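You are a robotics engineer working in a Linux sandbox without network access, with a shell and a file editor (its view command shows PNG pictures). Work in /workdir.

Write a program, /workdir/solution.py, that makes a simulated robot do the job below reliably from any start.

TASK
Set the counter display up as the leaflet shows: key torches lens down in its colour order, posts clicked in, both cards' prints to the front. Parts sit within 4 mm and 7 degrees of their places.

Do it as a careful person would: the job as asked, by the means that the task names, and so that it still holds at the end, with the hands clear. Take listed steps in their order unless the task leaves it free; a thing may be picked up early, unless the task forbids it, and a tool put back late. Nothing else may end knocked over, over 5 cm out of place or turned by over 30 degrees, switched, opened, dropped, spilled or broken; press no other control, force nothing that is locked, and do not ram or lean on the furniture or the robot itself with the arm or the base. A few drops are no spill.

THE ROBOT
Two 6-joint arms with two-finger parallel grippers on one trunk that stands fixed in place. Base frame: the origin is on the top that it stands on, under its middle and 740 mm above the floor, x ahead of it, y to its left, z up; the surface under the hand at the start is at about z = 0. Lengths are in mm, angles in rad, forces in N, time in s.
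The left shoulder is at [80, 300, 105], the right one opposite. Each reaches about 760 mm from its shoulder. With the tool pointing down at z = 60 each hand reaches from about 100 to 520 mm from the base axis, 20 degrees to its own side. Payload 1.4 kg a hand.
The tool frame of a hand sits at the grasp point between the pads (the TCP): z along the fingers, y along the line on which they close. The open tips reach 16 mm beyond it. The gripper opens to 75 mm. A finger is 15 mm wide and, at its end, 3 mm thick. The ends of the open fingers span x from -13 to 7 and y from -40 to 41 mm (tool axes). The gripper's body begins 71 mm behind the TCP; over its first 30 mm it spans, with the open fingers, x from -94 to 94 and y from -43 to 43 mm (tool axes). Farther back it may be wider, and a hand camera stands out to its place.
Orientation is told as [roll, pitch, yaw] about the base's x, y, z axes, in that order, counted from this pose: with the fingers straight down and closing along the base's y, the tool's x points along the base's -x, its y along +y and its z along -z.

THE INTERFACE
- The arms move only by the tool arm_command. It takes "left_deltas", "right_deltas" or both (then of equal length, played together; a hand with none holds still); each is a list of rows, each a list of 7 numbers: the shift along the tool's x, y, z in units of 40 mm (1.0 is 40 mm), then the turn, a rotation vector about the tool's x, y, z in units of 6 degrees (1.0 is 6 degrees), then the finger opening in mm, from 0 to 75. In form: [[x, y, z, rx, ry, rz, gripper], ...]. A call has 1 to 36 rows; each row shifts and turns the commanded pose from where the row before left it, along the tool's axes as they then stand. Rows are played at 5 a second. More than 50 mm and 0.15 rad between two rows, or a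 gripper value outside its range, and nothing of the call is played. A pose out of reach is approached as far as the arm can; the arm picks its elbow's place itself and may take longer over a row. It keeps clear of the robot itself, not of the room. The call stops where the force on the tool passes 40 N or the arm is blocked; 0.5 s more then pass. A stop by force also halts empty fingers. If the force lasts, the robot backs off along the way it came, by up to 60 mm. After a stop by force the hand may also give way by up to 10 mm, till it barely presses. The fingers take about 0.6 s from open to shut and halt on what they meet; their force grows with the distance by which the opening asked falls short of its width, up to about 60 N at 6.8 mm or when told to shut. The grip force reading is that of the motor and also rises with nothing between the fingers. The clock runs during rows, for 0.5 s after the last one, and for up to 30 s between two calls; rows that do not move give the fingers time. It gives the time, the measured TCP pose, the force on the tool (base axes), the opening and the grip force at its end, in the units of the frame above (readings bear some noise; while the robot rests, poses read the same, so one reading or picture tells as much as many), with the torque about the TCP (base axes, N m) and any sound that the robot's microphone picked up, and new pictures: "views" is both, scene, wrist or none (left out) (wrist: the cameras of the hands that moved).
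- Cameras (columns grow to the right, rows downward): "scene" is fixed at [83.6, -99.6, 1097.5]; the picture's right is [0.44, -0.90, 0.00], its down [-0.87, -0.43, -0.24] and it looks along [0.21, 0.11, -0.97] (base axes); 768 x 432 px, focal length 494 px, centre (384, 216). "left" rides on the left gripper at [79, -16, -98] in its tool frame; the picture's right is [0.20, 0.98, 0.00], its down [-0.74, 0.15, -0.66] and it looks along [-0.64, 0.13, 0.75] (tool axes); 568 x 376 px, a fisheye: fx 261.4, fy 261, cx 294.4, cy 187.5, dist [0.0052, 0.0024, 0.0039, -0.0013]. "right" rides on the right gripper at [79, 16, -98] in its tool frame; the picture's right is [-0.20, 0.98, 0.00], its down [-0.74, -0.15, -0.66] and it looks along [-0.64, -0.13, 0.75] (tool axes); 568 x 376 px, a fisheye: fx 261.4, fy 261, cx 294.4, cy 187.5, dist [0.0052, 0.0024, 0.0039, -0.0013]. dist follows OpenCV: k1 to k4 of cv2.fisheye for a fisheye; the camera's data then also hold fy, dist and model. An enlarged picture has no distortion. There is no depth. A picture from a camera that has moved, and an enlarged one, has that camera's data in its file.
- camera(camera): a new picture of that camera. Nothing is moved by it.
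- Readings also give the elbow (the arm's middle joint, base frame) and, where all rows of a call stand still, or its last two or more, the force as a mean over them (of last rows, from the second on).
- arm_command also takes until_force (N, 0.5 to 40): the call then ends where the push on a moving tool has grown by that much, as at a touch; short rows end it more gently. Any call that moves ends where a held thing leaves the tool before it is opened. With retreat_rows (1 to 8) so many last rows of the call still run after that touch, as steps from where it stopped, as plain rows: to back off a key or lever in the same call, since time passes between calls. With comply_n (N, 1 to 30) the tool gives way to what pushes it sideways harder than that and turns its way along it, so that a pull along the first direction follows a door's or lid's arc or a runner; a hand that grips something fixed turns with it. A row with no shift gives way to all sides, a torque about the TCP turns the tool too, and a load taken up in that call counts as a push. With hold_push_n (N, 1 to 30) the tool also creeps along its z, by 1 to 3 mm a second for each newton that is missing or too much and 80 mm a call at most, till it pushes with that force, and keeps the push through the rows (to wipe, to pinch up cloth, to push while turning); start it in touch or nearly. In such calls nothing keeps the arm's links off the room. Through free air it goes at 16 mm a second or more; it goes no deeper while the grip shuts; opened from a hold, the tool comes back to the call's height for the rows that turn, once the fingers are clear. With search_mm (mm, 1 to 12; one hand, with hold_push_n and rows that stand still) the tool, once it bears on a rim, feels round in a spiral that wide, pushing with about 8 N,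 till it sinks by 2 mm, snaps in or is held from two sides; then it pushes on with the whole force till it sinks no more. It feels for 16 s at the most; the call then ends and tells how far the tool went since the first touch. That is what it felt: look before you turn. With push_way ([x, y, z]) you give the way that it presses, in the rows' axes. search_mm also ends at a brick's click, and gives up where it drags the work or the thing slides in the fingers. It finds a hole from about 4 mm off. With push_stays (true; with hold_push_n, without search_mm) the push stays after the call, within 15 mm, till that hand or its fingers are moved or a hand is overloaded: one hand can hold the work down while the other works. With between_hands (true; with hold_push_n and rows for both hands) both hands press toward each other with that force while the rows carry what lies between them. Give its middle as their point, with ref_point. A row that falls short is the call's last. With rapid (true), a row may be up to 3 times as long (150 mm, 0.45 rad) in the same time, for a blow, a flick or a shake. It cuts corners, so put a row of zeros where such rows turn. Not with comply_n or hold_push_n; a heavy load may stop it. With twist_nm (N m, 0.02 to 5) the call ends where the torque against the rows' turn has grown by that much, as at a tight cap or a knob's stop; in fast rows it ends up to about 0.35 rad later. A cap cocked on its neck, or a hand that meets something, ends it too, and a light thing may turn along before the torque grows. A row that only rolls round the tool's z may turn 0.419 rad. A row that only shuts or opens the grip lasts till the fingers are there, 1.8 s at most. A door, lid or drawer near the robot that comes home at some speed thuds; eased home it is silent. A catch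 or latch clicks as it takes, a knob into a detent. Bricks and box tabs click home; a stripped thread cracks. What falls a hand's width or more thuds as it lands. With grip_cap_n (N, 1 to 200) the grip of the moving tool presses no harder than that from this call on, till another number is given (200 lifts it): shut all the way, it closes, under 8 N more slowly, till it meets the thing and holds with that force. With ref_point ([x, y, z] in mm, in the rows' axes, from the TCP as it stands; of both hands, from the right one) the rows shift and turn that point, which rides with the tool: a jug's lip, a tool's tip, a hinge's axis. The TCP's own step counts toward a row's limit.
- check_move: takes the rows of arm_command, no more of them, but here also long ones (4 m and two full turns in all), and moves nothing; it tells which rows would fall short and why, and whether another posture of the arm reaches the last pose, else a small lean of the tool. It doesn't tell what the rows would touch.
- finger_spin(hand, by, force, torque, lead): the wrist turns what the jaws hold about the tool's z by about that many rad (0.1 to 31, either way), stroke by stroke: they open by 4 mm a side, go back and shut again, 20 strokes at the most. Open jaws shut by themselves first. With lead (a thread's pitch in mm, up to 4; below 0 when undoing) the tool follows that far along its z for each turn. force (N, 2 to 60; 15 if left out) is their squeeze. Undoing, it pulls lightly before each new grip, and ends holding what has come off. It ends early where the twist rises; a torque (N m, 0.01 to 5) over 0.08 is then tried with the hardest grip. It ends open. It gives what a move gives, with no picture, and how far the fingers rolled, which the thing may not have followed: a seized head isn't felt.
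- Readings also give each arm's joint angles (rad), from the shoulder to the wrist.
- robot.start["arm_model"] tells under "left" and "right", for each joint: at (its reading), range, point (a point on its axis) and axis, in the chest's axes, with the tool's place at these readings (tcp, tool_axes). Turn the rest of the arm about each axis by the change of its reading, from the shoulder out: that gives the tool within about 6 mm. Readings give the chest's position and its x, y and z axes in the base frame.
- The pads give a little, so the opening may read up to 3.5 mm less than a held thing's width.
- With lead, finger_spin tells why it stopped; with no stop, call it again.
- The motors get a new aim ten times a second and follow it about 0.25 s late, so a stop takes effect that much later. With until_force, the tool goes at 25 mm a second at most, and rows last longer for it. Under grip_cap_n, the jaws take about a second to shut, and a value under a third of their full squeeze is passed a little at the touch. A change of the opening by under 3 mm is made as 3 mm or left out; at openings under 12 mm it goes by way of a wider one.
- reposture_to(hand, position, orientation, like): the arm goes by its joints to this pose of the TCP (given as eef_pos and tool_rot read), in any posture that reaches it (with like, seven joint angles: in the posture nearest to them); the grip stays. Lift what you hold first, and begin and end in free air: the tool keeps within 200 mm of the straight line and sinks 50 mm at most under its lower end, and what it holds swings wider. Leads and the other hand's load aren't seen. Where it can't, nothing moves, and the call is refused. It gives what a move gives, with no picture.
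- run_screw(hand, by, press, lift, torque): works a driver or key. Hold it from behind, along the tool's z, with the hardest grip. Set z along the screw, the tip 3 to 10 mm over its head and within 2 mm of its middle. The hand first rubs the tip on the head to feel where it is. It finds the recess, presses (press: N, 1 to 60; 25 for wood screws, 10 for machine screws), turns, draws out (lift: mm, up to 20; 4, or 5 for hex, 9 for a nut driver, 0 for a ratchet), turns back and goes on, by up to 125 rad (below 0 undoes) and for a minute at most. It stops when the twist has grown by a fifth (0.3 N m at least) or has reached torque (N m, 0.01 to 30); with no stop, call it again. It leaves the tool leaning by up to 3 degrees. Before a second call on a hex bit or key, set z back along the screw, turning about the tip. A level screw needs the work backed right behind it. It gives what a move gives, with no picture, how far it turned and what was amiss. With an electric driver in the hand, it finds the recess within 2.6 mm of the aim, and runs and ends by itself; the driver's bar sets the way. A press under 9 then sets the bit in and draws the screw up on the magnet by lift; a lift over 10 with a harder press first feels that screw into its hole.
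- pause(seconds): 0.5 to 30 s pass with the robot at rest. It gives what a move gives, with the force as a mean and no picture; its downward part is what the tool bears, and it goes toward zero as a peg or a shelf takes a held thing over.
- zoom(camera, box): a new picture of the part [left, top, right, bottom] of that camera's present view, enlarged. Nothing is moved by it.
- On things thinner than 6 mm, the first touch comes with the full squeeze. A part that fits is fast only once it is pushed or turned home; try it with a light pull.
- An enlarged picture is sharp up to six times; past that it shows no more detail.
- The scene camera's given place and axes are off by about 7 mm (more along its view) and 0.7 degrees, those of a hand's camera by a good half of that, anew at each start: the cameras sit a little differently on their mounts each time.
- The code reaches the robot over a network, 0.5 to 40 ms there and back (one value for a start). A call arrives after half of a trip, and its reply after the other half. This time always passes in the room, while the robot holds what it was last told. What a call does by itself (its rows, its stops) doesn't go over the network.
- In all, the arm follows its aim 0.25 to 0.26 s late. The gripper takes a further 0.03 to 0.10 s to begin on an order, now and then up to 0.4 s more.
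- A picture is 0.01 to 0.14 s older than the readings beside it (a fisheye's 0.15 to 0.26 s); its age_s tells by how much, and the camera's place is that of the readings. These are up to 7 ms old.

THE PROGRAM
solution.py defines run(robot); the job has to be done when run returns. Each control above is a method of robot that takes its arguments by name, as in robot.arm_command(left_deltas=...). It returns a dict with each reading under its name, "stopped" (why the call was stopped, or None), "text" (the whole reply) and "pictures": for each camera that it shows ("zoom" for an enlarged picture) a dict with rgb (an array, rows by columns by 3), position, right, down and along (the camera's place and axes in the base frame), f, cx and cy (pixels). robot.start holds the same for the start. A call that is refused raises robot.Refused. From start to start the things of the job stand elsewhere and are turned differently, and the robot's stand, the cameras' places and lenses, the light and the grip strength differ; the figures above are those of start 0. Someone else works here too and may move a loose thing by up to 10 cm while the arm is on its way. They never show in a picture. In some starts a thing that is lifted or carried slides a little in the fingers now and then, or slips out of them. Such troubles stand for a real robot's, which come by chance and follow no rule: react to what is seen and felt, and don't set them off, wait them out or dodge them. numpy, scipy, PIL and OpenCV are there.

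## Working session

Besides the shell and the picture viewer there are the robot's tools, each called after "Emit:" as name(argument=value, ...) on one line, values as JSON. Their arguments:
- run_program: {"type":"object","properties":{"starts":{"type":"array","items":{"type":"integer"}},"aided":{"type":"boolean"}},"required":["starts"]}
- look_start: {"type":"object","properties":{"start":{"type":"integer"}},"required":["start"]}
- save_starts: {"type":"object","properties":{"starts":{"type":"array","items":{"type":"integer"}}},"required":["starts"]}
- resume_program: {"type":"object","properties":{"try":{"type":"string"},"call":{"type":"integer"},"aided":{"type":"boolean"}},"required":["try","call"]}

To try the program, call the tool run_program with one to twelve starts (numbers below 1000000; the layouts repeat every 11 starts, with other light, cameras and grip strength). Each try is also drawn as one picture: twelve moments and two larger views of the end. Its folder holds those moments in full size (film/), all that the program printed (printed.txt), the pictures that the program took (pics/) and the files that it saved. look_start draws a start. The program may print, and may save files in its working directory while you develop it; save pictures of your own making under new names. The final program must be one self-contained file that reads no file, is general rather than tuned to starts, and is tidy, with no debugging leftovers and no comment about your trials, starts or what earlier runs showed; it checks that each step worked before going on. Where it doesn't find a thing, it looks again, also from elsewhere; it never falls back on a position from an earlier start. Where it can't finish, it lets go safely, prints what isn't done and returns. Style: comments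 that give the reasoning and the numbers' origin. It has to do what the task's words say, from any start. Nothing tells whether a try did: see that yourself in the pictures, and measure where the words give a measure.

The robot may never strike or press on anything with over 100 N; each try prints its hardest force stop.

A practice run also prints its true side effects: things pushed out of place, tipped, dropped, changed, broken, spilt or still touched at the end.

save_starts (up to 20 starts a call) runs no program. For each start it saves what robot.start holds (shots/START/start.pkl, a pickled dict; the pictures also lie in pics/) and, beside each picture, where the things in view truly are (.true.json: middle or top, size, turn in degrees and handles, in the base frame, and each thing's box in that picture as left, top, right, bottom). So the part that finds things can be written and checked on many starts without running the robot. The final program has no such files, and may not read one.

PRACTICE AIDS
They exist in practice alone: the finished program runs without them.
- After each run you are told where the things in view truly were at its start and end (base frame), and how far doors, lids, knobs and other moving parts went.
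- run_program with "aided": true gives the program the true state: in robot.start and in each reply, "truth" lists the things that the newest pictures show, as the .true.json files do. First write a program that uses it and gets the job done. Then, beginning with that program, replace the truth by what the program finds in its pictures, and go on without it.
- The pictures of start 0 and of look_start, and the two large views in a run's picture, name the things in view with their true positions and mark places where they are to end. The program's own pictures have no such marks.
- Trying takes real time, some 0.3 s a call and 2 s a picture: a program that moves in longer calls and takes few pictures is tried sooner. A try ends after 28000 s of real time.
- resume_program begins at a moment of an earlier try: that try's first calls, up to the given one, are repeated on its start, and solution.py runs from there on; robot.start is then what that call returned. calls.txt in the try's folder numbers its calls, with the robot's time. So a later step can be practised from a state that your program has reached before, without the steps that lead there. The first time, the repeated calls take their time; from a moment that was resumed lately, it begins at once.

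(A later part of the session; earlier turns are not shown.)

```bash
cd /workdir; cat src/h_cell.py; cat dev/build.py
```

```text
# ----------------------------------------------------------------------------
# The work place: what stands where, and looking at it
# ----------------------------------------------------------------------------
# Each picture of a hand's camera seems to be taken from a slightly different place, since no shape is exact.
# With that in the belief, a picture tells mainly how the things in it lie to each other.
PICTURE_ERROR = spread(0.5, 0.7, 0.1, 0.1)


class Cell:
    def __init__(self, robot):
        self.robot, self.belief, self.random = robot, Belief(), np.random.default_rng(0)
        self.hands = {side: Hand(self, side, robot.start) for side in ("left", "right")}
        self.left, self.right = self.hands.values()
        self.lenses = robot.start["pictures"]
        self.scene_camera = Frame(self.belief, camera_in(self.lenses["scene"]), spread(7, 12, 0.7, 0.7))
        for side, hand in self.hands.items():
            hand.camera = Frame(self.belief, inv(hand.aim) @ camera_in(self.lenses[side]), spread(4, 4, 0.5, 0.5), hand)
        for hand in self.hands.values():
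            hand.lens = Frame(self.belief, np.eye(4), PICTURE_ERROR, hand.camera)
        self.things, self.lost, self.origins, self.tints, self.snapped, self.stirred = [], {}, {}, {}, False, False
        # The room's side wall can be as near as 180 mm to the right arm, but the hand starts clear of it.
        self.side_wall, self.far_left = min(-440, self.right.pose[1, 3] - 120), None

    def add(self, kind):
        self.things.append(Thing(self.belief, kind))
        return self.things[-1]

    def call(self, control, **arguments):
        try:
            reply = getattr(self.robot, control)(**arguments)
        except self.robot.Refused as refusal:
            raise Trouble(f"{control} was refused: {refusal}") from refusal
        for hand in self.hands.values():
            if control != "zoom":
                hand.take(reply)
        self.stirred = control == "arm_command"
        self.snapped |= any("heard" in line and ("snap" in line or "click" in line) for line in reply.get("text", "").splitlines())
        return reply

    def other(self, hand):
        return self.left if hand is self.right else self.right

    def group(self, thing):
        """The thing, and all that stands on it."""
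        return [thing] + [other for other in self.things if other is not thing and other.found and other.rides_on(thing)]

    def lose(self, thing):
        """Till the thing is found again, the hands keep over all places within 100 mm of where it was."""
        points = np.vstack([apply(member.pose, member.shape.box) for member in self.group(thing)])
        reach, top = norm(points[:, :2] - thing.centre[:2], axis=1).max() + 100, np.ptp(points[:, 2])
        self.lost[thing] = (shift(*thing.centre[:2], top / 2), np.array([reach, reach, top / 2, reach]))
        for member in self.group(thing):
            member.doubt(self.belief.P, 1)
        thing.put(thing.pose, NUDGED, NUDGED)
        thing.found = False

    def fixed_blocks(self):
        """The pole between the arms with its foot and head, the arms' feet, and the walls (the back one 680 mm off or more)."""
        blocks = [block((-60, 38), (-40, 40), (0, 1000), 40), block((-66, 66), (-66, 66), (0, 50), 66),
                  block((-300, 60), (-110, 110), (430, 1000)), block((680, 900), (-1500, 1500), (0, 1500)),
                  block((-500, 900), (self.side_wall - 200, self.side_wall), (0, 1500))]
        for hand in self.hands.values():
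            blocks += placed(hand.local, [block((-38, 38), (-102, 102), (0, 8)), block((-40, 40), (-40, 40), (0, 70), 40)])
        if self.far_left is None:
            # Till they are found, the rack's posts and the leaflet may stand anywhere in these two zones.
            return blocks + [block((300, 700), (-900, 1200), (0, 165)), block((500, 700), (-900, 1200), (0, 290))]
        # Beyond the job's things lies other work: low parts, and a leaflet of its own behind them.
        return blocks + [block((100, 700), (self.far_left, 1500), (0, 60)), block((460, 700), (self.far_left, 1500), (0, 290))]

    def thing_blocks(self, without=()):
        return [b for thing in self.things if thing.known and not any(thing.rides_on(w) for w in without)
                for b in thing.blocks()] + [zone for thing, zone in self.lost.items() if not thing.found]

    def obstacles(self, hand, transit=False, more=()):
        """All that a hand may meet. On its way it keeps over the height of a lying part, which may have moved."""
        return Obstacles(self.fixed_blocks() + self.thing_blocks([hand]) + self.other(hand).blocks() + list(more), 35 if transit else 0)

    def bodies(self):
        return [thing for thing in self.things if thing.known] + self.left.bodies() + self.right.bodies() + [Fixture(POLE_SHAPE, np.eye(4))]

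    def view(self, hand, points):
        """An enlarged picture of these points from a hand's camera, or with None from the scene camera."""
        camera, name = (hand.camera, hand.side) if hand else (self.scene_camera, "scene")
        lens, c = self.lenses[name], apply(inv(camera.pose), points)
        size = np.array(lens["rgb"].shape[1::-1])
        off_axis = np.arctan2(norm(c[:, :2], axis=1), c[:, 2])
        # The fisheye's radius is its angle to within 1 %. Beyond 50 degrees a flat picture is stretched too much.
        radius = np.minimum(off_axis, 50 * DEG) if hand else np.tan(np.minimum(off_axis, 60 * DEG))
        uv = unit(c[:, :2]) * radius[:, None] * lens["f"] + [lens["cx"], lens["cy"]]
        low, high = uv.min(0).clip(0, size), uv.max(0).clip(0, size)
        half = np.maximum((high - low) / 2 + 6, 32)
        middle = (low + high) / 2
        corners = np.r_[(middle - half).clip(0, size - 40), (middle + half).clip(40, size)]
        # A picture is up to 0.26 s old, and the arm ends its move as much later than its last row.
        if self.stirred:
            time.sleep(0.4)
        picture = self.call("zoom", camera=name, box=[int(v) for v in corners])["pictures"]["zoom"]
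        if hand:
            # The picture tells where the camera was read, and so where the arm had crept to by then.
            hand.read(camera_in(picture) @ inv(camera.home))
            self.belief.fade(hand.lens.part, 0.0, np.diag(PICTURE_ERROR ** 2))
        return View(picture, hand.lens if hand else camera, self.bodies(), self.tints.get(name, 0.0))

    def close_view(self, hand, things, margin=12):
        points = np.vstack([apply(thing.pose, thing.shape.box) for thing in things])
        return self.view(hand, (points[:, None] + margin * np.vstack([np.eye(3), -np.eye(3)])).reshape(-1, 3))

    def wide_view(self, hand, points=None):
        """A view of much of the table, from which the camera's colour cast is learnt."""
        view = self.view(hand, apply(hand.camera.pose, box((-1, 1), (-1, 1), [0.8])) if points is None else points)
        tint = tint_of(view)
        if tint is not None:
            view.tint = self.tints[hand.side if hand else "scene"] = tint
        return view

    def calibrate(self, hand):
        """Finds how the camera truly sits on the hand, from the hand's own fingers."""
        reading = pose_in(self.call("pause", seconds=0.5), hand.side)
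        picture = self.call("zoom", camera=hand.side, box=[150, 100, 430, 376])["pictures"]["zoom"]
        hand.camera.home = inv(reading) @ camera_in(picture)
        view = View(picture, hand.camera, hand.bodies())
        fit = Fit(view, view.scene[:2], self.belief.P).seek()
        if fit.match > GOOD_MATCH:
            fit.accept()
        return fit.match > GOOD_MATCH

    def follow(self, view, things, least=0.0):
        """Corrects the belief about a thing, and others that stand on it, by a view. Tells whether they are there,
        for which their edges and half their colours may have to come to some least share."""
        first, fits = things[0], []
        # The arm that holds it, or else the one that looks, may be off too, unless this view has just shown it true.
        arms = [hand for hand in self.hands.values() if first.rides_on(hand) != view.camera.rides_on(hand)
                and (first.rides_on(hand) or not view.anchored)]
        # It is sought ever farther off; a farther place has to fit clearly better.
        for slack, enough in ((0, 0.86), (1, 0.8), (3, 0)):
            P = self.belief.P.copy()
            for frame in arms + things:
                frame.doubt(P, slack)
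            fit = Fit(view, things, P).seek(4 if slack else 2)
            fits.append((fit.worth - 0.05 * len(fits), fit))
            if fit.worth > enough - 0.1 * first.shape.smooth:
                break
        fit = max(fits, key=lambda fit: fit[0])[1]
        # A step that is taken to lie one cup along from where it is still meets two thirds of its edges.
        if first.kind in STEPS and fit.match < 0.86:
            along, pitch = np.arange(len(fit.x)) == first.part.start, CUPS[1] - CUPS[0]
            rivals = [Fit(view, things, fit.P + np.diag(along * pitch ** 2)) for _ in range(2)]
            for rival, by in zip(rivals, (pitch, -pitch)):
                rival.refine(fit.x + along * by, (4, 2.5, 1.5, 0.8))
            fit = max([fit] + rivals, key=lambda rival: rival.match + 0.08 * (rival is fit))
        # A smooth thing has only its outline, for part of which other edges may pass, so its colour has to show too.
        if fit.match < GOOD_MATCH or fit.surprise > 40 or (first.shape.smooth and fit.match < 0.85 and colour_match(fit) < 0.25):
            return False
        if least and fit.match + colour_match(fit) / 2 < least:
            return False
        fit.accept()
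        view.anchored = True
        return True

    def viewpoints(self, hand, points, weights, distances, favour, avoid):
        """Free postures that show many of the points, the best first, each with its worth."""
        n, random = 8000, self.random
        along = unit(random.normal(size=(n, 3)) - 0.8 * Z)
        eyes = points[random.choice(len(points), n, p=weights / weights.sum())] - along * random.uniform(*distances, (n, 1))
        cameras = from_axes(unit(np.cross(along, random.normal(size=(n, 3)))), along, eyes)
        # The fingers fill the picture's lower part, so the camera aims 10 degrees beyond the points.
        cameras = cameras @ turn(x=-10 * DEG)
        q = hand.posture(cameras @ inv(hand.camera.local))
        keep = leeway(q) > 0.08
        q, cameras, along = q[keep], cameras[keep], along[keep]
        seen = apply(inv(cameras), points)
        inside = (np.abs(seen[..., :2]).max(2) < 0.6 * seen[..., 2]) & (norm(seen, axis=2) < 1.5 * distances[1])
        liking = (1 - 0.08 * norm(q - hand.q, axis=1)) * (1 if favour is None else favour(along))
        best, obstacles = [], self.obstacles(hand, True, avoid)
        for some in np.array_split(np.argsort(-(inside @ weights) * liking), 8):
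            if len(some) and len(best) < 25:
                best += list(some[hand.clearance(q[some], obstacles, hand.opening, load=hand.load()) > 25])
        scene = [thing for thing in self.things if thing.known and not thing.rides_on(hand)] + self.other(hand).bodies()
        scene.append(Fixture(POLE_SHAPE, np.eye(4)))
        result = []
        for k in best[:25]:
            tool = cameras[k] @ inv(hand.camera.local)
            eye = Eye(Fixture(None, cameras[k]), 300, 0)
            own = [Fixture(body.shape, tool @ body.local) for body in hand.bodies()[:3]]
            shows = inside[k] & (eye.cast(eye.pixels(points), scene + own)[0] > seen[k, :, 2] - 30)
            result.append((shows @ weights * liking[k], q[k]))
        return sorted(result, key=lambda r: -r[0])

    def move_to_see(self, hands, points, weights, distances, favour=None, avoid=()):
        """Takes one of the hands to where its camera shows the points, and returns it; favour rates the ways of looking."""
        options = [(*option, hand) for hand in hands for option in self.viewpoints(hand, points, weights, distances, favour, avoid)[:3]]
        for worth, q, hand in sorted(options, key=lambda option: -option[0]):
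            if worth > 0:
                try:
                    hand.travel(q)
                    return hand
                except NoWay:
                    continue
        raise NoWay("no free place to look from")

    def in_sight(self, hand, thing):
        """The share of the thing that a hand's camera, or the scene camera, should have before it, unhidden."""
        eye, points = Eye(hand.camera if hand else self.scene_camera, 300, 0), apply(thing.pose, thing.kind.points)
        seen = apply(inv(eye.camera.pose), points)
        depth = eye.cast(eye.pixels(points), [body for body in self.bodies() if body not in self.group(thing)])[0]
        return np.mean((np.abs(seen[:, :2]).max(1) < 0.8 * seen[:, 2]) & (depth > seen[:, 2] - 15))

    def discover(self, hand, view, things, attempt):
        """Seeks in a wide view those of the things that are not known, and looks closer at the likeliest spots.
        In later attempts it asks for less. Returns the kinds and spots that remain in doubt."""
        pixels, doubtful = pixel_grid((0, 0), view.size - 1, 2), []
        missing = {thing.kind: thing for thing in things if not thing.known}
        colours = new_colours(view, pixels, (), any(thing.fell for thing in missing.values()))
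        spots = [(*resting_poses(view, self.group(thing), spot)[0][:2], kind)
                 for kind, thing in missing.items() for spot in blobs(view, thing, colours, pixels)[:8]]
        # The leaflet and the rack come first, since their prints resemble the parts; else the best match gets a spot.
        for score, pose, kind in sorted(spots, key=lambda spot: -spot[0] - (spot[2] in (LEAFLET, RACK))):
            thing = next((thing for thing in things if thing.kind is kind and not thing.known), None)
            spot = apply(pose, kind.sketch.centre)
            if thing is None or score < (0.05 if thing.fell else 0.25 if attempt < 4 else 0.12):
                continue
            # A fallen thing is first sought only near where it fell.
            if thing.fell and attempt < 9 and norm(spot - self.lost[thing][0][:3, 3]) > 300:
                continue
            # What is known explains a spot, and so does the foot of the leaflet's stand.
            known = [other for other in self.things if other.known]
            if view.cast(view.pixels([spot]), known)[1][0] >= 0 and not thing.fell or any(
                    other.kind is LEAFLET and room(kind, pose[None], other.blocks())[0] < -20 for other in known):
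                continue
            there = [Fixture(member.kind.sketch, pose @ inv(thing.pose) @ member.pose) for member in self.group(thing)]
            rivals = [other for other in things if not other.known and (other is thing or {kind, other.kind} == set(STEPS))]
            # From high above one step passes for the other, so a hand has to look.
            if hand is None and {other.kind for other in rivals} == set(STEPS) or recognise(
                    self.close_view(hand, there, 25), [self.group(other) for other in rivals], spot, thing.fell * (BEYOND_CHANCE - attempt / 100)):
                doubtful.append((kind, spot))
        return doubtful

    def take_bearings(self, hand, most):
        """Calibrates an arm on the largest few known things that its camera has in sight."""
        loose = [thing for thing in self.things if thing.known and thing.parent is None and thing.kind is not LEAFLET
                 and self.in_sight(hand, thing) > 0.5]
        for thing in sorted(loose, key=lambda thing: -norm(thing.shape.box[-1]) / norm(thing.centre - hand.camera.pose[:3, 3]))[:most]:
            group = self.group(thing)
            self.follow(self.close_view(hand, group, 30), group)

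    def uncover(self, points, weights):
        """Turns the free arms so that they hide as little as they can of the points from the scene camera."""
        eye = self.scene_camera.pose[:3, 3]
        for hand in [hand for hand in self.hands.values() if hand.held is None]:
            q = np.array([hand.q] + [(swing, lean, *hand.rest[2:]) for swing in np.arange(-1.2, 1.3, 0.3) for lean in (-0.65, -0.3, 0)])
            frames = hand.frames_at(q)
            centres = np.concatenate([hand.link_centres(frames), apply(frames[6], hand.OUTLIERS)], 1)
            hidden = (norm(np.cross(centres[:, :, None] - eye, unit(points - eye)), axis=3) < 80).any(1) @ weights
            hidden[1:] += 0.02 * weights.sum() + np.where(hand.clearance(q[1:], self.obstacles(hand, True), hand.opening) > 25, 0, np.inf)
            if hidden.argmin():
                hand.travel(q[hidden.argmin()])

    def oversight(self, hand, view, points):
        """The chance that a thing at each of these points on the table would have been missed in a view."""
        pixels = view.pixels(points)
        owner = view.cast(pixels, view.scene)[1]
        chance = np.array([0.9 if body not in self.things else 0.35 if body.kind is LEAFLET else 0.15 for body in view.scene] + [0.35])[owner]
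        chance[(owner < 0) & (colours_at(view, pixels[None])[0] == NAMES.index("table"))] = 0.15
        if hand:
            chance = np.maximum(chance, np.clip(norm(points - view.camera.pose[:3, 3], axis=1) / 300 - 1.5, 0, 1))
        return np.where(view.holds(pixels, 30), chance, 1)

    def search(self, things):
        """Finds things by the scene camera and the free hands' cameras in turn, each time looking where none has yet."""
        points = box(np.arange(20, 640, 40), np.arange(TABLE_TOP[0, 1] + 70, self.far_left or 720, 40), [10])

        def around(spot, radius):
            return np.exp(-(norm(points - spot, axis=1) / radius) ** 2)

        reach = np.min([norm(points - hand.local[:3, 3], axis=1) for hand in self.hands.values()], 0)
        weights, hints, followed = np.where((reach > 80) & (reach < 620), 0.01, 0.001), [], []
        weights += sum(around(self.lost[thing][0][:3, 3], 110) for thing in things if thing in self.lost)
        for attempt in range(27):
            missing = [thing for thing in things if not thing.known]
            if not missing:
                return
            if attempt == 11 and any(thing.kind in STEPS for thing in missing):
                # It may have been taken for the other step.
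                for step in [thing for thing in self.things if thing.kind in STEPS and thing.known and thing.parent is None]:
                    self.lose(step)
            known = [thing.centre for thing in self.things if thing.known]
            hints = [(kind, spot) for kind, spot in hints if any(thing.kind is kind for thing in missing)
                     and all(norm(spot - centre) > 40 for centre in known) and sum(norm(spot - other) < 60 for other in followed) < 2]
            # The job's things lie near each other.
            likely = weights * (0.2 + np.max([0 * weights] + [around(centre, 250) for centre in known], 0))
            try:
                if attempt % 3 == 0 or attempt == 1:
                    self.uncover(points, likely)
                    hand, zones = None, [box((0, 620), (y - 300, y + 300), (0, 100)) for y in (-400, 50, 500)]
                else:
                    if hints:
                        followed.append(hints.pop(0)[1])
                        likely = around(followed[-1], 80)
                    hand, zones = self.move_to_see([hand for hand in self.hands.values() if hand.held is None], points, likely, (260, 480)), [None]
                    self.take_bearings(hand, 2)
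            except NoWay:
                weights = np.sqrt(weights * weights.max())
                continue
            missed = 1
            for zone in zones:
                view = self.wide_view(hand, zone)
                hints += self.discover(hand, view, missing, attempt)
                missed = np.minimum(missed, self.oversight(hand, view, points))
            # A thing is made out best where all of it shows, so a point's worst neighbour counts too.
            weights *= np.sqrt(missed * [missed[norm(points - point, axis=1) < 60].max() for point in points])
            if self.far_left is None:
                # The job's things stand clear of the side wall, the rack by 310 mm or more.
                self.side_wall = min([self.side_wall] + [thing.centre[1] - (310 if thing.kind is RACK else 180) for thing in things if thing.known])
        if not all(thing.known for thing in things):
            raise Trouble("not found: " + ", ".join(thing.name for thing in things if not thing.known))
import glob,sys
def source(skip=()):
    return '\n\n'.join(open(f).read() for f in sorted(glob.glob('/workdir/src/*.py')) if f.split('/')[-1][0] not in skip)
if __name__=='__main__':
    open(sys.argv[1] if len(sys.argv)>1 else '/workdir/dev/lib.py','w').write(source())
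```

```bash
cd /workdir; sed -n 1,60p src/a_geom.py; cat src/i_plan.py
```

```text
import contextlib
import itertools
import time

import cv2
import numpy as np
from scipy import ndimage
from scipy.linalg import block_diag
from scipy.optimize import linprog
from scipy.sparse.csgraph import dijkstra
from scipy.spatial import ConvexHull
from scipy.spatial.transform import Rotation

# ----------------------------------------------------------------------------
# Poses (4 x 4 matrices; mm and rad) and solids
# ----------------------------------------------------------------------------
DEG = np.pi / 180
X, Y, Z = np.eye(3)
inv = np.linalg.inv
norm = np.linalg.norm


class Trouble(Exception):
    """A step did not work out; the message tells what was seen or felt."""


class NoWay(Trouble):
    """No free and reachable motion was found; nothing has moved."""


def shift(x=0.0, y=0.0, z=0.0):
    T = np.eye(4)
    T[:3, 3] = x, y, z
    return T


def turn(x=0.0, y=0.0, z=0.0):
    """Rotation by the vector (x, y, z)."""
    T = np.eye(4)
    T[:3, :3] = cv2.Rodrigues(np.array([x, y, z], float))[0]
    return T


def spin(axis, angle):
    """Rotations about axis 0, 1 or 2, for an array of angles."""
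    T = np.zeros(np.shape(angle) + (4, 4))
    i, j = (axis + 1) % 3, (axis + 2) % 3
    T[..., axis, axis] = T[..., 3, 3] = 1
    T[..., i, i] = T[..., j, j] = np.cos(angle)
    T[..., j, i] = np.sin(angle)
    T[..., i, j] = -T[..., j, i]
    return T


def moved(T, by):
    """The poses T, shifted in the room's axes."""
    T = T + np.zeros(np.shape(by)[:-1] + (1, 1))
    T[..., :3, 3] += by
    return T

# ----------------------------------------------------------------------------
# Choosing hands and grasps
# ----------------------------------------------------------------------------
class Seat:
    """Where a part belongs: its pose on a parent, how deep it goes in there, other parts that guide it, and
    how high above its place a catch holds it till it is pressed."""

    def __init__(self, parent, local, depth, guides=(), catch=0.0):
        self.parent, self.local, self.depth, self.guides, self.catch = parent, local, depth, guides, catch
        self.clicked = False

    @property
    def pose(self):
        return self.parent.pose @ self.local

    def miss(self, thing):
        """How far a thing's middle and its turn are off."""
        middle = shift(*thing.shape.centre)
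        return min((apart(self.pose @ twin @ middle, thing.pose @ middle) for twin in thing.kind.twins), key=lambda m: m[1])

    def receive(self, thing):
        slack = CAUGHT if self.catch else SPUN if thing.shape.smooth else LIFTED
        spun = yaw_of(inv(self.pose) @ thing.pose) * thing.shape.smooth
        thing.put(self.pose @ shift(z=self.catch * (not self.clicked)) @ turn(z=spun), slack / 2, slack, self.parent)
        thing.seat = self

    def holds(self, thing, distance, angle):
        fast = self.clicked or not self.catch
        return thing.seat is self and thing.known and fast and all(np.less(self.miss(thing), (distance, angle * DEG)))


def shortfall(value, least, ample):
    """A cost that is 0 from ample on, grows to 4 at least, and bars what lies under that."""
    return np.where(value > least, 4 * (np.maximum(ample - value, 0) / (ample - least)) ** 2, np.inf)


def room(kind, poses, blocks):
    """The gap between a thing at these poses and some blocks, up to 150 mm."""
    return Obstacles(blocks, -np.inf).clearance(apply(poses, kind.points), 0, 150)


class Plan:
    """The next step that brings a thing toward its seat.

    Working back from the seat, it keeps for each hand and grasp the cost of finishing and the step that begins
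    it: setting the thing in, handing it over, or laying it on the table to take it anew. A torch lies on the
    flats by which it has to be set in, and many parts lie out of the reach of the hand that sets them.
    After a failure, chance costs up to whim keep it from trying the same again."""

    def __init__(self, cell, thing, whim=0.0, without=()):
        self.cell, self.thing, self.whim = cell, thing, whim
        self.holder = thing.parent if isinstance(thing.parent, Hand) else None
        self.grasps = thing.kind.grasps + (thing.kind.makeshifts if self.holder is None else [self.holder.grasp()])
        self.tools, self.widths, self.openings, costs = map(np.array, zip(*self.grasps))
        self.blocks = cell.fixed_blocks() + cell.thing_blocks([thing, *without])
        self.obstacles = Obstacles(self.blocks)
        own = Obstacles(placed(inv(thing.pose), [b for member in cell.group(thing) for b in member.blocks()]), -np.inf)
        self.costs = {}
        for hand in cell.hands.values():
            gaps = np.minimum(hand.hand_clearance(self.tools, own, self.openings, True),
                              hand.hand_clearance(self.tools, own, self.widths + 8, True))
            self.costs[hand] = np.where(gaps > 1, costs + whim * cell.random.random(len(costs)), np.inf)
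            if self.holder:
                self.costs[hand][-1] = 0 if hand is self.holder else np.inf

    def access(self, hand, poses, lift, openings):
        """What it costs to have the thing at each pose in each grasp, and lifted from there (poses x grasps)."""
        tools = np.asarray(poses)[:, None] @ self.tools
        able = np.isfinite(self.costs[hand]) & (apply(tools, (-44, 0, -100))[..., 2] > 50)
        q = hand.posture(np.array([tools[able], moved(tools[able], lift * Z)]))
        costs, openings = shortfall(leeway(q).min(0), 0.03, 0.25), np.broadcast_to(openings, able.shape)[able]
        for refused in hand.refusals:
            costs += 8 * (np.abs(q[0] - refused).max(1) < 0.2)
        reached = np.flatnonzero(np.isfinite(costs))
        for k in np.array_split(reached, range(1000, len(reached), 1000)) if len(reached) else ():
            costs[k] += shortfall(np.minimum(hand.clearance(q[0, k], self.obstacles, openings[k], True),
                                             hand.clearance(q[1, k], self.obstacles, openings[k]) + 1), 0.8, 6)
        result = np.full(able.shape, np.inf)
        result[able] = costs
        return result + self.whim * self.cell.random.random((len(result), 1))

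    def taking(self, hand, poses, lift=30):
        return self.access(hand, poses, lift, self.openings) + self.costs[hand]

    def leaving(self, hand, poses, lift=30):
        return self.access(hand, poses, lift, released(self.widths))

    def picking(self, hand):
        """What each grasp costs where the thing is now. Where room is short, the fingers open less."""
        poses, lift = [self.thing.pose], self.thing.seat.depth + 15 if self.thing.seat else 30
        return np.minimum(self.taking(hand, poses, lift), self.leaving(hand, poses, lift) + self.costs[hand] + 3)[0]

    def weakness(self, hand, poses):
        """A cost for the grasps in which the hand can't press hard on the thing at these poses."""
        q = np.nan_to_num(hand.posture(np.asarray(poses)[:, None] @ self.tools))
        return (46 - hand.strength(q, poses[0][:3, 3])) / 6

    def offer(self, hand, costs, step):
        """Keeps the best of some ways to finish (ways x grasps) where they beat the ones known."""
        for grasp in np.flatnonzero(costs.min(0) < self.finish[hand]):
            way = costs[:, grasp].argmin()
            self.finish[hand][grasp], self.steps[hand][grasp] = costs[way, grasp], step(way)

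    def handovers(self, giver, taker, wanted):
        """Tries poses in the air between the arms, for the taker's best grasps and the giver's wanted ones."""
        random, worth = self.cell.random, self.finish[taker] + self.costs[taker]
        if not (wanted.any() and np.isfinite(worth).any()):
            return
        tools = moved(np.tile(np.eye(4), (2500, 1, 1)), random.uniform((150, -110, 90), (340, 110, 210), (2500, 3)))
        tools[:, :3, :3] = Rotation.from_quat(random.normal(size=(2500, 4))).as_matrix()
        back = shift(*40 * FINGER_BACK)
        costs = shortfall(leeway(taker.posture(np.array([tools, tools @ back]))).min(0), 0.05, 0.3)
        tools, costs = tools[np.isfinite(costs)], costs[np.isfinite(costs)]
        for second in [k for k in np.argsort(worth)[:8] if np.isfinite(worth[k])]:
            hand = Obstacles(placed(self.tools[second], taker.hand_blocks(self.openings[second])), -np.inf)
            pair = shortfall(giver.hand_clearance(self.tools, hand, released(self.widths), True), 3, 12)
            firsts, poses = np.flatnonzero(np.isfinite(pair) & wanted), tools @ inv(self.tools[second])
            held = poses[:, None] @ self.tools[firsts]
            q = giver.posture(np.array([held, held @ back]))
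            total = np.full((len(poses), len(self.tools)), np.inf)
            total[:, firsts] = shortfall(leeway(q).min(0), 0.05, 0.3) + costs[:, None] + pair[firsts] + worth[second] + 4
            # The rest of the arms is checked only for the best few poses of each grasp.
            checked = np.full(total.shape, np.inf)
            for k, first in enumerate(firsts):
                best = [way for way in np.argsort(total[:, first])[:6] if total[way, first] < self.finish[giver][first]]
                if best:
                    gaps = np.minimum(giver.clearance(q[0, best, k], self.obstacles, 75),
                                      taker.clearance(taker.posture(tools[best]), self.obstacles, 75))
                    checked[best, first] = total[best, first] + shortfall(gaps, 15, 35)
            self.offer(giver, checked, lambda way: ("hand over", poses[way], self.grasps[second]))

    def set_downs(self):
        """Tries free places on the table, in each rest in which the thing is no more than twice as high as wide."""
        kind, random, finish = self.thing.kind, self.cell.random, {hand: costs.copy() for hand, costs in self.finish.items()}
        for rest, oddness in zip(kind.rests, kind.oddness):
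            size = np.ptp(apply(rest, kind.shape.box), axis=0)
            if size[2] > 2 * size[:2].min():
                continue
            x, y, yaw = random.uniform((150, -450, 0), (470, 450, 2 * np.pi), (900, 3)).T
            poses = on_table(x, y, yaw) @ shift(*-apply(rest, kind.shape.centre)[:2]) @ rest
            costs = shortfall(room(kind, poses, self.blocks), 20, 55) + 10 * oddness + 6
            best = np.argsort(costs)[:min(200, np.isfinite(costs).sum())]
            if len(best):
                poses, costs = poses[best], costs[best]
                costs += np.min([(self.taking(hand, poses) + finish[hand]).min(1) for hand in finish], 0)
                for hand in finish:
                    self.offer(hand, self.leaving(hand, poses) + costs[:, None], lambda way: ("lay down", poses[way]))

    def aim_for(self, seat):
        """Begins with the grasps in which a hand can set the thing in directly."""
        twins, flats = self.thing.kind.twins, self.thing.kind.flats
        unsteady = np.zeros(len(self.tools)) if flats is None else 30.0 * (np.abs(self.tools[:, :3, 1] @ flats) < 0.9)
        if self.holder:
            unsteady[-1] += 6 * self.holder.failures
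        self.finish, self.steps = {hand: np.full(len(self.tools), np.inf) for hand in self.costs}, {hand: {} for hand in self.costs}
        for hand in self.costs:
            poses = [seat.pose @ twin for twin in twins]
            costs = self.leaving(hand, poses, seat.depth + 12) + unsteady + (self.weakness(hand, poses) if seat.catch else 0)
            self.offer(hand, costs, lambda way: ("set in", seat, twins[way]))

    def next_step(self, seat):
        """The hand, and what it is to do: (hand, "take", grasp) or the step that begins the cheapest finish."""
        thing, hands = self.thing, list(self.costs)
        if self.holder:
            begin = {hand: np.r_[np.full(len(self.tools) - 1, np.inf), self.costs[hand][-1]] for hand in hands}
        else:
            begin = {hand: self.picking(hand) for hand in hands}
        # A makeshift is worth following up only if it reaches the thing where it is now.
        for hand in hands:
            self.costs[hand][(np.arange(len(self.tools)) >= len(thing.kind.grasps)) & np.isinf(begin[hand])] = np.inf
        self.aim_for(seat)
        # Each round lets the thing change hands or grasps once more; that is worth it only while the way is dear.
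        for limit in (7, 16, 26, np.inf):
            hand = min(hands, key=lambda hand: (begin[hand] + self.finish[hand]).min())
            grasp = (begin[hand] + self.finish[hand]).argmin()
            self.cost = begin[hand][grasp] + self.finish[hand][grasp]
            if self.cost < limit:
                return (hand, *(self.steps[hand][grasp] if self.holder else ("take", self.grasps[grasp])))
            if limit < 20:
                for giver, taker in (hands, hands[::-1]):
                    self.handovers(giver, taker, np.isfinite(begin[giver] if limit < 10 else self.costs[giver]))
            if 10 < limit < np.inf:
                self.set_downs()
        raise NoWay(f"no grasp brings the {thing.name} to its place")
```

```bash
cd /workdir; cat src/c_arm.py | sed -n 1,203p
```

```text
# ----------------------------------------------------------------------------
# The arm and the hand as a model
# ----------------------------------------------------------------------------
# From robot.start["arm_model"]: each joint's offset from the one before, its axis and its zero.
JOINTS = [((0, 0, 0), 2, 0), ((20, 0, 105), 1, 0), ((0, 0, 264), 1, -np.pi / 2),
          ((245, 0, 60), 1, -np.pi / 2), ((0, 0, -74), 0, 0), ((0, 0, 0), 2, 0)]
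POINTING_DOWN = np.diag([-1.0, 1, -1, 1])
FLANGE = shift(-44, 0, -166.3) @ POINTING_DOWN
# The joints' ranges, narrowed where the arm would swing behind the robot, fold up or stretch out straight.
LOWEST = np.array([-1.9, -1.2, 0.65, -1.535, -1.535, -2.059])
HIGHEST = np.array([1.9, 2.059, 2.95, 1.535, 1.535, 2.059])

# A finger, measured in the hand cameras' pictures. At each z of the tool: its back and front x, and its inner
# and outer face, counted from half the opening.
FINGER = np.array([[15.7, -4.8, 6.6, 0.0, 2.5], [-11.5, -27.5, 7.0, 0.4, 7.0], [-35.0, -47.6, 7.2, 1.8, 16.2],
                   [-52.2, -72.6, 7.0, 3.6, 24.6], [-60.7, -82.0, 7.0, 3.7, 24.7]])
TIP = FINGER[0, 0]
FINGER_BACK = np.array([-0.34, 0, -0.94])  # along the wedge's middle
PALM = ((-94, 5), (-45, 45), (-100, -62))
HAND_ENDS = np.array([(x, s * y, z, r) for s in (1, -1) for x, y, z, r in (
    (0, 38, TIP, 0), (85, 8, -105, 29), (-94, 45, -62, 0), (5, 45, -62, 0), (-76, 27, -83, 20))])
# Balls (x, y, z, radius) round the links, in the frames of joints 2 to 4; sizes from the scene pictures.
LINK_BALLS = {1: [(0, 0, z, 45) for z in (60, 110, 160, 210)] + [(0, 0, 264, 55)],
              2: [(45, 0, 45, 50)] + [(x, 0, 60, 40) for x in (100, 150, 200)],
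              3: [(0, 0, 0, 48), (40, 0, -35, 38), (45, 0, -74, 38), (0, 0, -74, 38)]}
# By check_move, the robot keeps a hand out of this room round each arm's foot and shoulder.
SHOULDER = [block((-48, 48), (-117, 117), (0, 60), 47), block((-64, 64), (-64, 64), (0, 160), 64)]


def joint_frames(q):
    """The frames of the six joints and of the tool over the arm's foot, for an array of postures."""
    frames, T = [], np.eye(4)
    for i, (offset, axis, zero) in enumerate(JOINTS):
        T = T @ shift(*offset) @ spin(axis, q[..., i] + zero)
        frames.append(T)
    return frames + [T @ FLANGE]


def joint_angles(T):
    """The postures, elbow up, that put the tool at the poses T over the arm's foot; NaN out of reach."""
    wrist = T @ inv(FLANGE)
    x, y, z = np.moveaxis(wrist[..., :3, 3], -1, 0)
    q1 = np.arctan2(y, x)
    M = spin(2, -q1) @ wrist
    pitch = np.arctan2(M[..., 0, 2], M[..., 2, 2])
    r, h = np.hypot(x, y) + 74 * np.sin(pitch) - 20, z + 74 * np.cos(pitch) - 105
    upper, fore, d = 264, np.hypot(245, 60), np.hypot(r, h)
    with np.errstate(invalid="ignore"):
        q2 = np.arctan2(r, h) - np.arccos((upper ** 2 + d ** 2 - fore ** 2) / (2 * upper * d))
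        q3 = np.pi - np.arccos((upper ** 2 + fore ** 2 - d ** 2) / (2 * upper * fore)) + np.arctan2(60, 245)
    return np.stack([q1, q2, q3, pitch - q2 - q3 + np.pi, np.arcsin(np.clip(-M[..., 1, 2], -1, 1)),
                     np.arctan2(M[..., 1, 0], M[..., 1, 1])], -1)


def leeway(q):
    """How far each posture is from a joint's end or from folding the hand into the arm (rad); negative beyond."""
    postures = np.reshape(q, (-1, 6))
    spare = np.nan_to_num(np.minimum(postures - LOWEST, HIGHEST - postures).min(1), nan=-1.0)
    near = spare > -0.05
    frames = joint_frames(postures[near])
    # By check_move, the robot keeps its hand this far from the axis of its upper arm.
    p = apply(inv(frames[1]) @ frames[6], HAND_ENDS[:, :3])
    gaps = norm(p - p.clip(0, 264) * Z, axis=2) - HAND_ENDS[:, 3] - np.interp(p[..., 2], (100, 200), (39, 54))
    spare[near] = np.minimum(spare[near], gaps.min(1) / 200)
    return spare.reshape(np.shape(q)[:-1])


def finger_points(levels, pitch):
    """Points on both faces of the finger that lies toward +y, with the jaws shut."""
    points = []
    for z in levels:
        back, front, inner, outer = (np.interp(-z, -FINGER[:, 0], FINGER[:, k]) for k in range(1, 5))
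        points.append(box(np.linspace(back, front, 2 + int((front - back) / pitch)), (inner, outer), [z]))
    return np.vstack(points)


class Arm(Frame):
    """The true pose of a hand's tool, as it follows from the joints' readings and the belief."""

    FINE = finger_points((TIP, 12, 8, 3, -3, -11.5, -20, -28, -35, -44, -52.2, -60.7), 8)
    COARSE = finger_points((TIP, 2, -11.5, -35, -52.2), 30)
    # Found by watching one part from many postures: the gears' play, and how the joints yield per metre of
    # level lever to the hand's weight. Whatever else the model lacks also goes into the play.
    PLAY = np.array([0.1, 0.05, 0.06, 0.15, 0.2, 0.4]) * DEG
    SAG = np.array([0, 0.011, 0.014, 0.075, 0.11, 0])

    def __init__(self, belief, side, foot):
        super().__init__(belief, foot, spread(8, 3, 0.8, 0.3))
        self.side = side
        self.shoulders = Obstacles(placed(foot, SHOULDER) + placed(shift(y=-2 * foot[1, 3]) @ foot, SHOULDER), -np.inf)
        self.zeros = belief.add(np.array([1, 1, 1, 3, 3, 3]) * DEG)
        self.sag = belief.add(0.6 * self.SAG + 1e-4)
        self.play = belief.add(self.PLAY)
        self.q, self.levers, self.opening = np.zeros(6), np.zeros(6), 75.0
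        self.camera = self.lens = self.held = None
        self.cached = (None, None)

    def read(self, reading):
        """Takes the tool's pose as the motors tell it."""
        q = joint_angles(inv(self.home) @ reading)
        travel = np.abs(q - self.q).max()
        self.belief.fade(self.play, np.exp(-travel / 0.4 - min(travel / 0.05, 1) * 0.15), np.diag(self.PLAY ** 2))
        self.q, self.levers = q, self.levers_at(q)

    def doubt(self, P, times):
        """Widens a covariance by what a false fit may have done to the calibration: some 2 mm at the hand."""
        P[self.part, self.part] += np.diag((times * spread(1, 1, 0.05, 0.05)) ** 2)
        P[self.zeros, self.zeros] += np.diag((times * np.array([0.1, 0.15, 0.15, 0.3, 0.3, 0.3]) * DEG) ** 2)

    @staticmethod
    def levers_at(q):
        frames = joint_frames(q)
        weight = apply(frames[6], (-44, 0, -100))
        return np.stack([np.cross(T[..., :3, joint[1]], T[..., :3, 3] - weight)[..., 2]
                         for T, joint in zip(frames, JOINTS)], -1) / 1000

    def errors(self, levers):
        x = self.belief.x
        return x[self.zeros] + x[self.play] + (self.SAG + x[self.sag]) * levers

    def frames_at(self, q):
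        foot = self.local
        return [foot @ T for T in joint_frames(q + self.errors(self.levers_at(q)))]

    def frames(self):
        q = self.q + self.errors(self.levers)
        key = q.tobytes() + self.belief.x[self.part].tobytes()
        if key != self.cached[0]:
            self.cached = (key, self.local @ np.array(joint_frames(q)))
        return self.cached[1]

    @property
    def pose(self):
        return self.frames()[6]

    def twists(self):
        A = np.zeros((6, len(self.belief.x)))
        A[:, self.part] = twist_map(self.local)
        joints = np.array([twist_map(T)[:, 3 + joint[1]] for T, joint in zip(self.frames(), JOINTS)]).T
        A[:, self.zeros] = A[:, self.play] = joints
        A[:, self.sag] = joints * self.levers
        return A

    def posture(self, poses):
        """The readings at which the tool truly has these poses."""
        q = joint_angles(inv(self.local) @ poses)
        return q - self.errors(self.levers_at(q))

    def reading(self, q):
        return self.home @ joint_frames(q)[6]

    def hand_balls(self, opening, fine=False, load=()):
        """Centres (in the tool's frame, for each opening) and radii of balls round the hand and its load."""
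        finger, eye = self.FINE if fine else self.COARSE, apply(self.camera.local, (0, 0, -10))
        balls = [(*p, 0) for p in np.vstack([finger, finger * [1, -1, 1]])]
        balls += [(*p, 3) for p in box((-94, -60, -28, 5), (-45, 0, 45), [-62])]
        balls += [(*p, 23) for p in box((-76, -44, -13), (-27, 0, 27), [-83])] + [(-44, 0, -125, 39), (*eye, 24)]
        balls += [(*(eye * t + np.array([-15, 0, -120]) * (1 - t)), 16) for t in (0.25, 0.5, 0.75)]
        balls = np.array(balls + [(*p, 0) for p in load], float)
        sides = np.r_[np.repeat([0.5, -0.5], len(finger)), np.zeros(len(balls) - 2 * len(finger))]
        return balls[:, :3] + np.multiply.outer(opening, sides)[..., None] * Y, balls[:, 3]

    def hand_clearance(self, tools, obstacles, opening, fine=False):
        centres, radii = self.hand_balls(opening, fine)
        return obstacles.clearance(apply(tools, centres), radii)

    @staticmethod
    def link_centres(frames):
        return np.concatenate([apply(frames[k], np.array(balls)[:, :3]) for k, balls in LINK_BALLS.items()], 1)

    def clearance(self, q, obstacles, opening, fine=False, load=()):
        """The least gap to the obstacles for each posture; load holds points of a held thing."""
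        frames = self.frames_at(q)
        centres, radii = self.hand_balls(opening, fine, load)
        gaps = np.minimum(obstacles.clearance(apply(frames[6], centres), radii),
                          obstacles.clearance(self.link_centres(frames), np.concatenate(list(LINK_BALLS.values()))[:, 3]))
        # The robot judges the way round itself by its readings.
        near = frames[6][:, 0, 3] < 260
        if near.any():
            centres = np.broadcast_to(centres, (len(q), *centres.shape[-2:]))[near]
            gaps[near] = np.minimum(gaps[near], self.shoulders.clearance(apply(self.reading(q[near]), centres), radii))
        return gaps

    def hand_blocks(self, opening):
        """The hand as an obstacle, in the tool's frame. A finger's wedge is a stack of thin blocks."""
        blocks = [block(*PALM), block((-78, -10), (-34, 34), (-166, -100), 34)]
        levels = (TIP, 9, 2, -5, -12, -20, -28, -36, -48, -62)
        for end, root in zip(levels, levels[1:]):
            points = finger_points((end, root), 100) + [0, opening / 2, 0]
            xs, ys, zs = np.array([points.min(0), points.max(0)]).T
            blocks += [block(xs, side * ys, zs) for side in (1, -1)]
        eye = self.camera.local
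        return blocks + placed(eye, [block((-14, 14), (-14, 14), (-26, 3))]) + [
            block((-15, eye[0, 3]), sorted((eye[1, 3] * 1.5, -eye[1, 3] / 2)), (-128, -102))]

    def blocks(self, q=None, opening=None):
        """The whole arm as an obstacle."""
        frames = self.frames() if q is None else self.frames_at(q)
        blocks = placed(frames[6], self.hand_blocks(self.opening if opening is None else opening))
        for k, balls in LINK_BALLS.items():
            blocks += placed(frames[k], [block((x - r, x + r), (y - r, y + r), (z - 0.8 * r, z + 0.8 * r), r)
                                         for x, y, z, r in balls])
        return blocks
```

```bash
cd /workdir; grep -n "" runs/036_start129/log.txt | awk -F'[][]' '{split($2,a," "); if (a[1]>=236 && a[1]<=302) print}' | cut -c1-230 | head -120
```

```text
702:[243 c568 1279s] > park right
703:[244 c571 1290s]   fit left rack++++ match 0.88 surprise 1 n 1479 moved 1.6/0.1
704:[246 c573 1299s]   rec left purple torch [ 59. -81.  11.] False  
705:[248 c576 1313s]   rec left purple torch [ 197. -273.   11.] False  
706:[252 c582 1328s]   fit left base+++++++++ match 0.91 surprise 7 n 1918 moved 1.6/0.2
707:[255 c586 1341s]   rec left purple torch [521. 543.  11.] False  
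708:[259 c592 1355s]   rec scene purple torch [168. 647.  11.] False  doubt
709:[262 c597 1367s]   rec left purple torch [ 57. -76.  11.] False  
710:[264 c599 1371s]   rec scene purple torch [ 57. 145.  11.] False  doubt
711:[266 c601 1374s]   rec scene purple torch [ 59. 144.  11.] False  doubt
712:[268 c603 1377s]   rec scene purple torch [ 61. 130.  31.] False  doubt
713:[269 c605 1382s]   fit right cap match 0.98 surprise 0 n 373 moved 1.3/0.2
714:[271 c607 1386s]   rec right purple torch [-43. 410.  11.] False  
715:[272 c609 1390s]   fit right cap match 0.94 surprise 2 n 375 moved 3.2/0.3
716:[273 c610 1391s] SAY not found: purple torch; trying again
717:[280 c621 1417s]   fit right cap match 0.92 surprise 0 n 226 moved 1.3/0.1
718:[287 c631 1450s]   rec left purple torch [ 164. -257.   11.] False  
719:[290 c634 1458s]   rec scene purple torch [ 195. -215.   31.] True match 0.85 colour 0.56 (212 -226 13 | 101 -75 -168)
720:[291 c635 1463s] PLAN purple torch right take cost 9.7 at (212 -226 13 | 101 -75 -168) (6 2 2 | 0 54 -165)
721:[291 c635 1463s] > take right purple torch
722:[291 c635 1463s] > grip right purple torch
723:[291 c635 1463s] > park left
724:[291 c636 1464s]   >> arm_command stopped in row 1 (left hand): the held thing left the tool; the commanded pose is now the measured one ['stopped in row 1 (left hand): the held thing left the tool; the commanded pose is now t
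725:[291 c636 1464s] < park TROUBLE the left arm stopped short: stopped in row 1 (left hand): the held thing left the tool; the commanded pose is now the measured one
726:[291 c636 1464s] < grip TROUBLE the left arm stopped short: stopped in row 1 (left hand): the held thing left the tool; the commanded pose is now the measured one
727:[291 c636 1464s] < take TROUBLE the left arm stopped short: stopped in row 1 (left hand): the held thing left the tool; the commanded pose is now the measured one
728:[291 c636 1464s] SAY the left arm stopped short: stopped in row 1 (left hand): the held thing left the tool; the commanded pose is now the measured one; trying again
729:[291 c636 1468s] PLAN purple torch right take cost 10.4 at (212 -226 13 | 101 -75 -168) (7 2 3 | 0 66 -165)
730:[291 c636 1468s] > take right purple torch
731:[291 c636 1468s] > grip right purple torch
732:[291 c636 1468s] > park left
733:[292 c639 1476s]   fit right purple torch match 0.79 surprise 1 n 346 moved 1.9/0.4
734:[292 c640 1477s]     glide right (210 -223 45 | 180 21 -67) miss [ 0.2  0.9 -0. ] 0.2 F [0.1, 0.1, 2.1] open 34.4
735:[293 c641 1479s]   fit right purple torch match 0.76 surprise 1 n 265 moved 0.9/0.1
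736:[293 c641 1480s]   fit right purple torch match 0.86 surprise 2 n 268 moved 2.2/2.5
737:[293 c642 1481s]     glide right (210 -224 20 | -180 21 -64) miss [-0.6 -1.   0.4] 0.4 F [0.5, -0.2, 0.6] open 34.4
738:[293 c643 1481s]     glide right (210 -224 20 | -180 21 -64) miss [0.1 0.1 0.5] 0.1 F [-0.9, -0.9, 0.4] open 34.4
739:[293 c645 1483s]     glide right (210 -224 50 | 180 21 -64) miss [-0.7 -0.1 -1.3] 0.3 F [-1.9, -1.8, -2.4] open 25.1
740:[294 c646 1485s]   fit right purple torch match 0.94 surprise 0 n 354 moved 0.3/0.2
741:[294 c646 1485s] STATE 646
742:[294 c646 1486s] PLAN purple torch right hand over cost 7.1 at (212 -227 42 | 100 -75 -164) 
743:[294 c646 1486s] > hand_over right
744:[295 c648 1492s]   fit right purple torch match 0.95 surprise 0 n 345 moved 0.2/0.1
745:[295 c649 1492s]     glide right (279 41 161 | 179 61 -110) miss [-1.  -0.2  0.1] 0.5 F [-0.4, -0.8, 0.2] open 25.1
746:[295 c649 1492s] > grip left purple torch
747:[296 c651 1497s]   fit left purple torch match 0.67 surprise 1 n 240 moved 2.9/0.4
748:[296 c651 1499s]   fit left purple torch match 0.68 surprise 1 n 243 moved 3.4/1.1
749:[296 c651 1500s]   fit left purple torch match 0.67 surprise 2 n 257 moved 2.0/5.8
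750:[296 c651 1500s]   UNSEEN purple torch
751:[296 c651 1500s] < grip TROUBLE the purple torch is not where it was
752:[296 c651 1500s] < hand_over TROUBLE the purple torch is not where it was
753:[296 c651 1500s] SAY the purple torch is not where it was; trying again
754:[296 c651 1501s] PLAN purple torch right hand over cost 6.4 at (278 43 153 | 18 -51 -133) 
755:[296 c651 1501s] > hand_over right
756:[296 c651 1501s] > park left
757:[297 c654 1507s]   fit right purple torch match 0.93 surprise 0 n 339 moved 0.2/0.0
758:[297 c655 1508s]     glide right (295 -76 150 | -156 63 -128) miss [0.1 1.1 2.6] 0.6 F [0.8, 0.1, 1.0] open 25.1
759:[297 c655 1508s] > grip left purple torch
760:[298 c657 1515s]   fit left purple torch match 0.63 surprise 1 n 431 moved 2.2/0.2
761:[298 c657 1516s]   fit left purple torch match 0.59 surprise 1 n 447 moved 2.9/0.9
762:[298 c657 1518s]   fit left purple torch match 0.73 surprise 1 n 442 moved 1.2/5.6
763:[298 c657 1518s]   UNSEEN purple torch
764:[298 c657 1518s] < grip TROUBLE the purple torch is not where it was
765:[298 c657 1518s] < hand_over TROUBLE the purple torch is not where it was
766:[298 c657 1518s] SAY the purple torch is not where it was; trying again
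767:[298 c657 1519s] PLAN purple torch right hand over cost 9.4 at (299 -75 145 | 29 -41 180) 
768:[298 c657 1519s] > hand_over right
769:[298 c657 1519s] > park left
770:[299 c660 1526s]   fit right purple torch match 0.93 surprise 0 n 347 moved 0.3/0.1
771:[299 c660 1526s] > grip left purple torch
772:[300 c662 1533s]   fit left purple torch match 0.74 surprise 1 n 416 moved 2.5/0.4
773:[300 c662 1534s]   fit left purple torch match 0.68 surprise 1 n 399 moved 2.5/1.3
774:[300 c662 1534s]   fit left purple torch match 0.68 surprise 2 n 395 moved 3.8/5.8
775:[300 c662 1534s]   UNSEEN purple torch
776:[300 c662 1534s] < grip TROUBLE the purple torch is not where it was
777:[300 c662 1534s] < hand_over TROUBLE the purple torch is not where it was
778:[300 c662 1534s] SAY the purple torch is not where it was; trying again
779:[300 c662 1535s] PLAN purple torch right hand over cost 6.6 at (206 -52 176 | 21 -71 -167) 
780:[300 c662 1535s] > hand_over right
781:[300 c662 1535s] > park left
782:[301 c665 1541s]   fit right purple torch match 0.96 surprise 0 n 325 moved 0.2/0.0
783:[301 c666 1542s]     glide right (202 -77 183 | 159 49 -133) miss [-0.4 -0.3 -0.1] 0.2 F [-1.1, -1.4, -2.9] open 25.1
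784:[301 c666 1542s] > grip left purple torch
785:[302 c668 1546s]   fit left purple torch match 0.66 surprise 1 n 248 moved 3.5/0.6
786:[302 c668 1547s]   fit left purple torch match 0.70 surprise 1 n 251 moved 3.6/1.2
787:[302 c668 1548s]   fit left purple torch match 0.74 surprise 3 n 245 moved 3.2/8.3
788:[302 c668 1548s]   UNSEEN purple torch
789:[302 c668 1548s] < grip TROUBLE the purple torch is not where it was
790:[302 c668 1548s] < hand_over TROUBLE the purple torch is not where it was
791:[302 c668 1548s] SAY the purple torch is not where it was; trying again
792:[302 c668 1549s] PLAN purple torch right hand over cost 10.4 at (201 -76 174 | -1 -64 -122) 
793:[302 c668 1549s] > hand_over right
794:[302 c668 1549s] > park left
```

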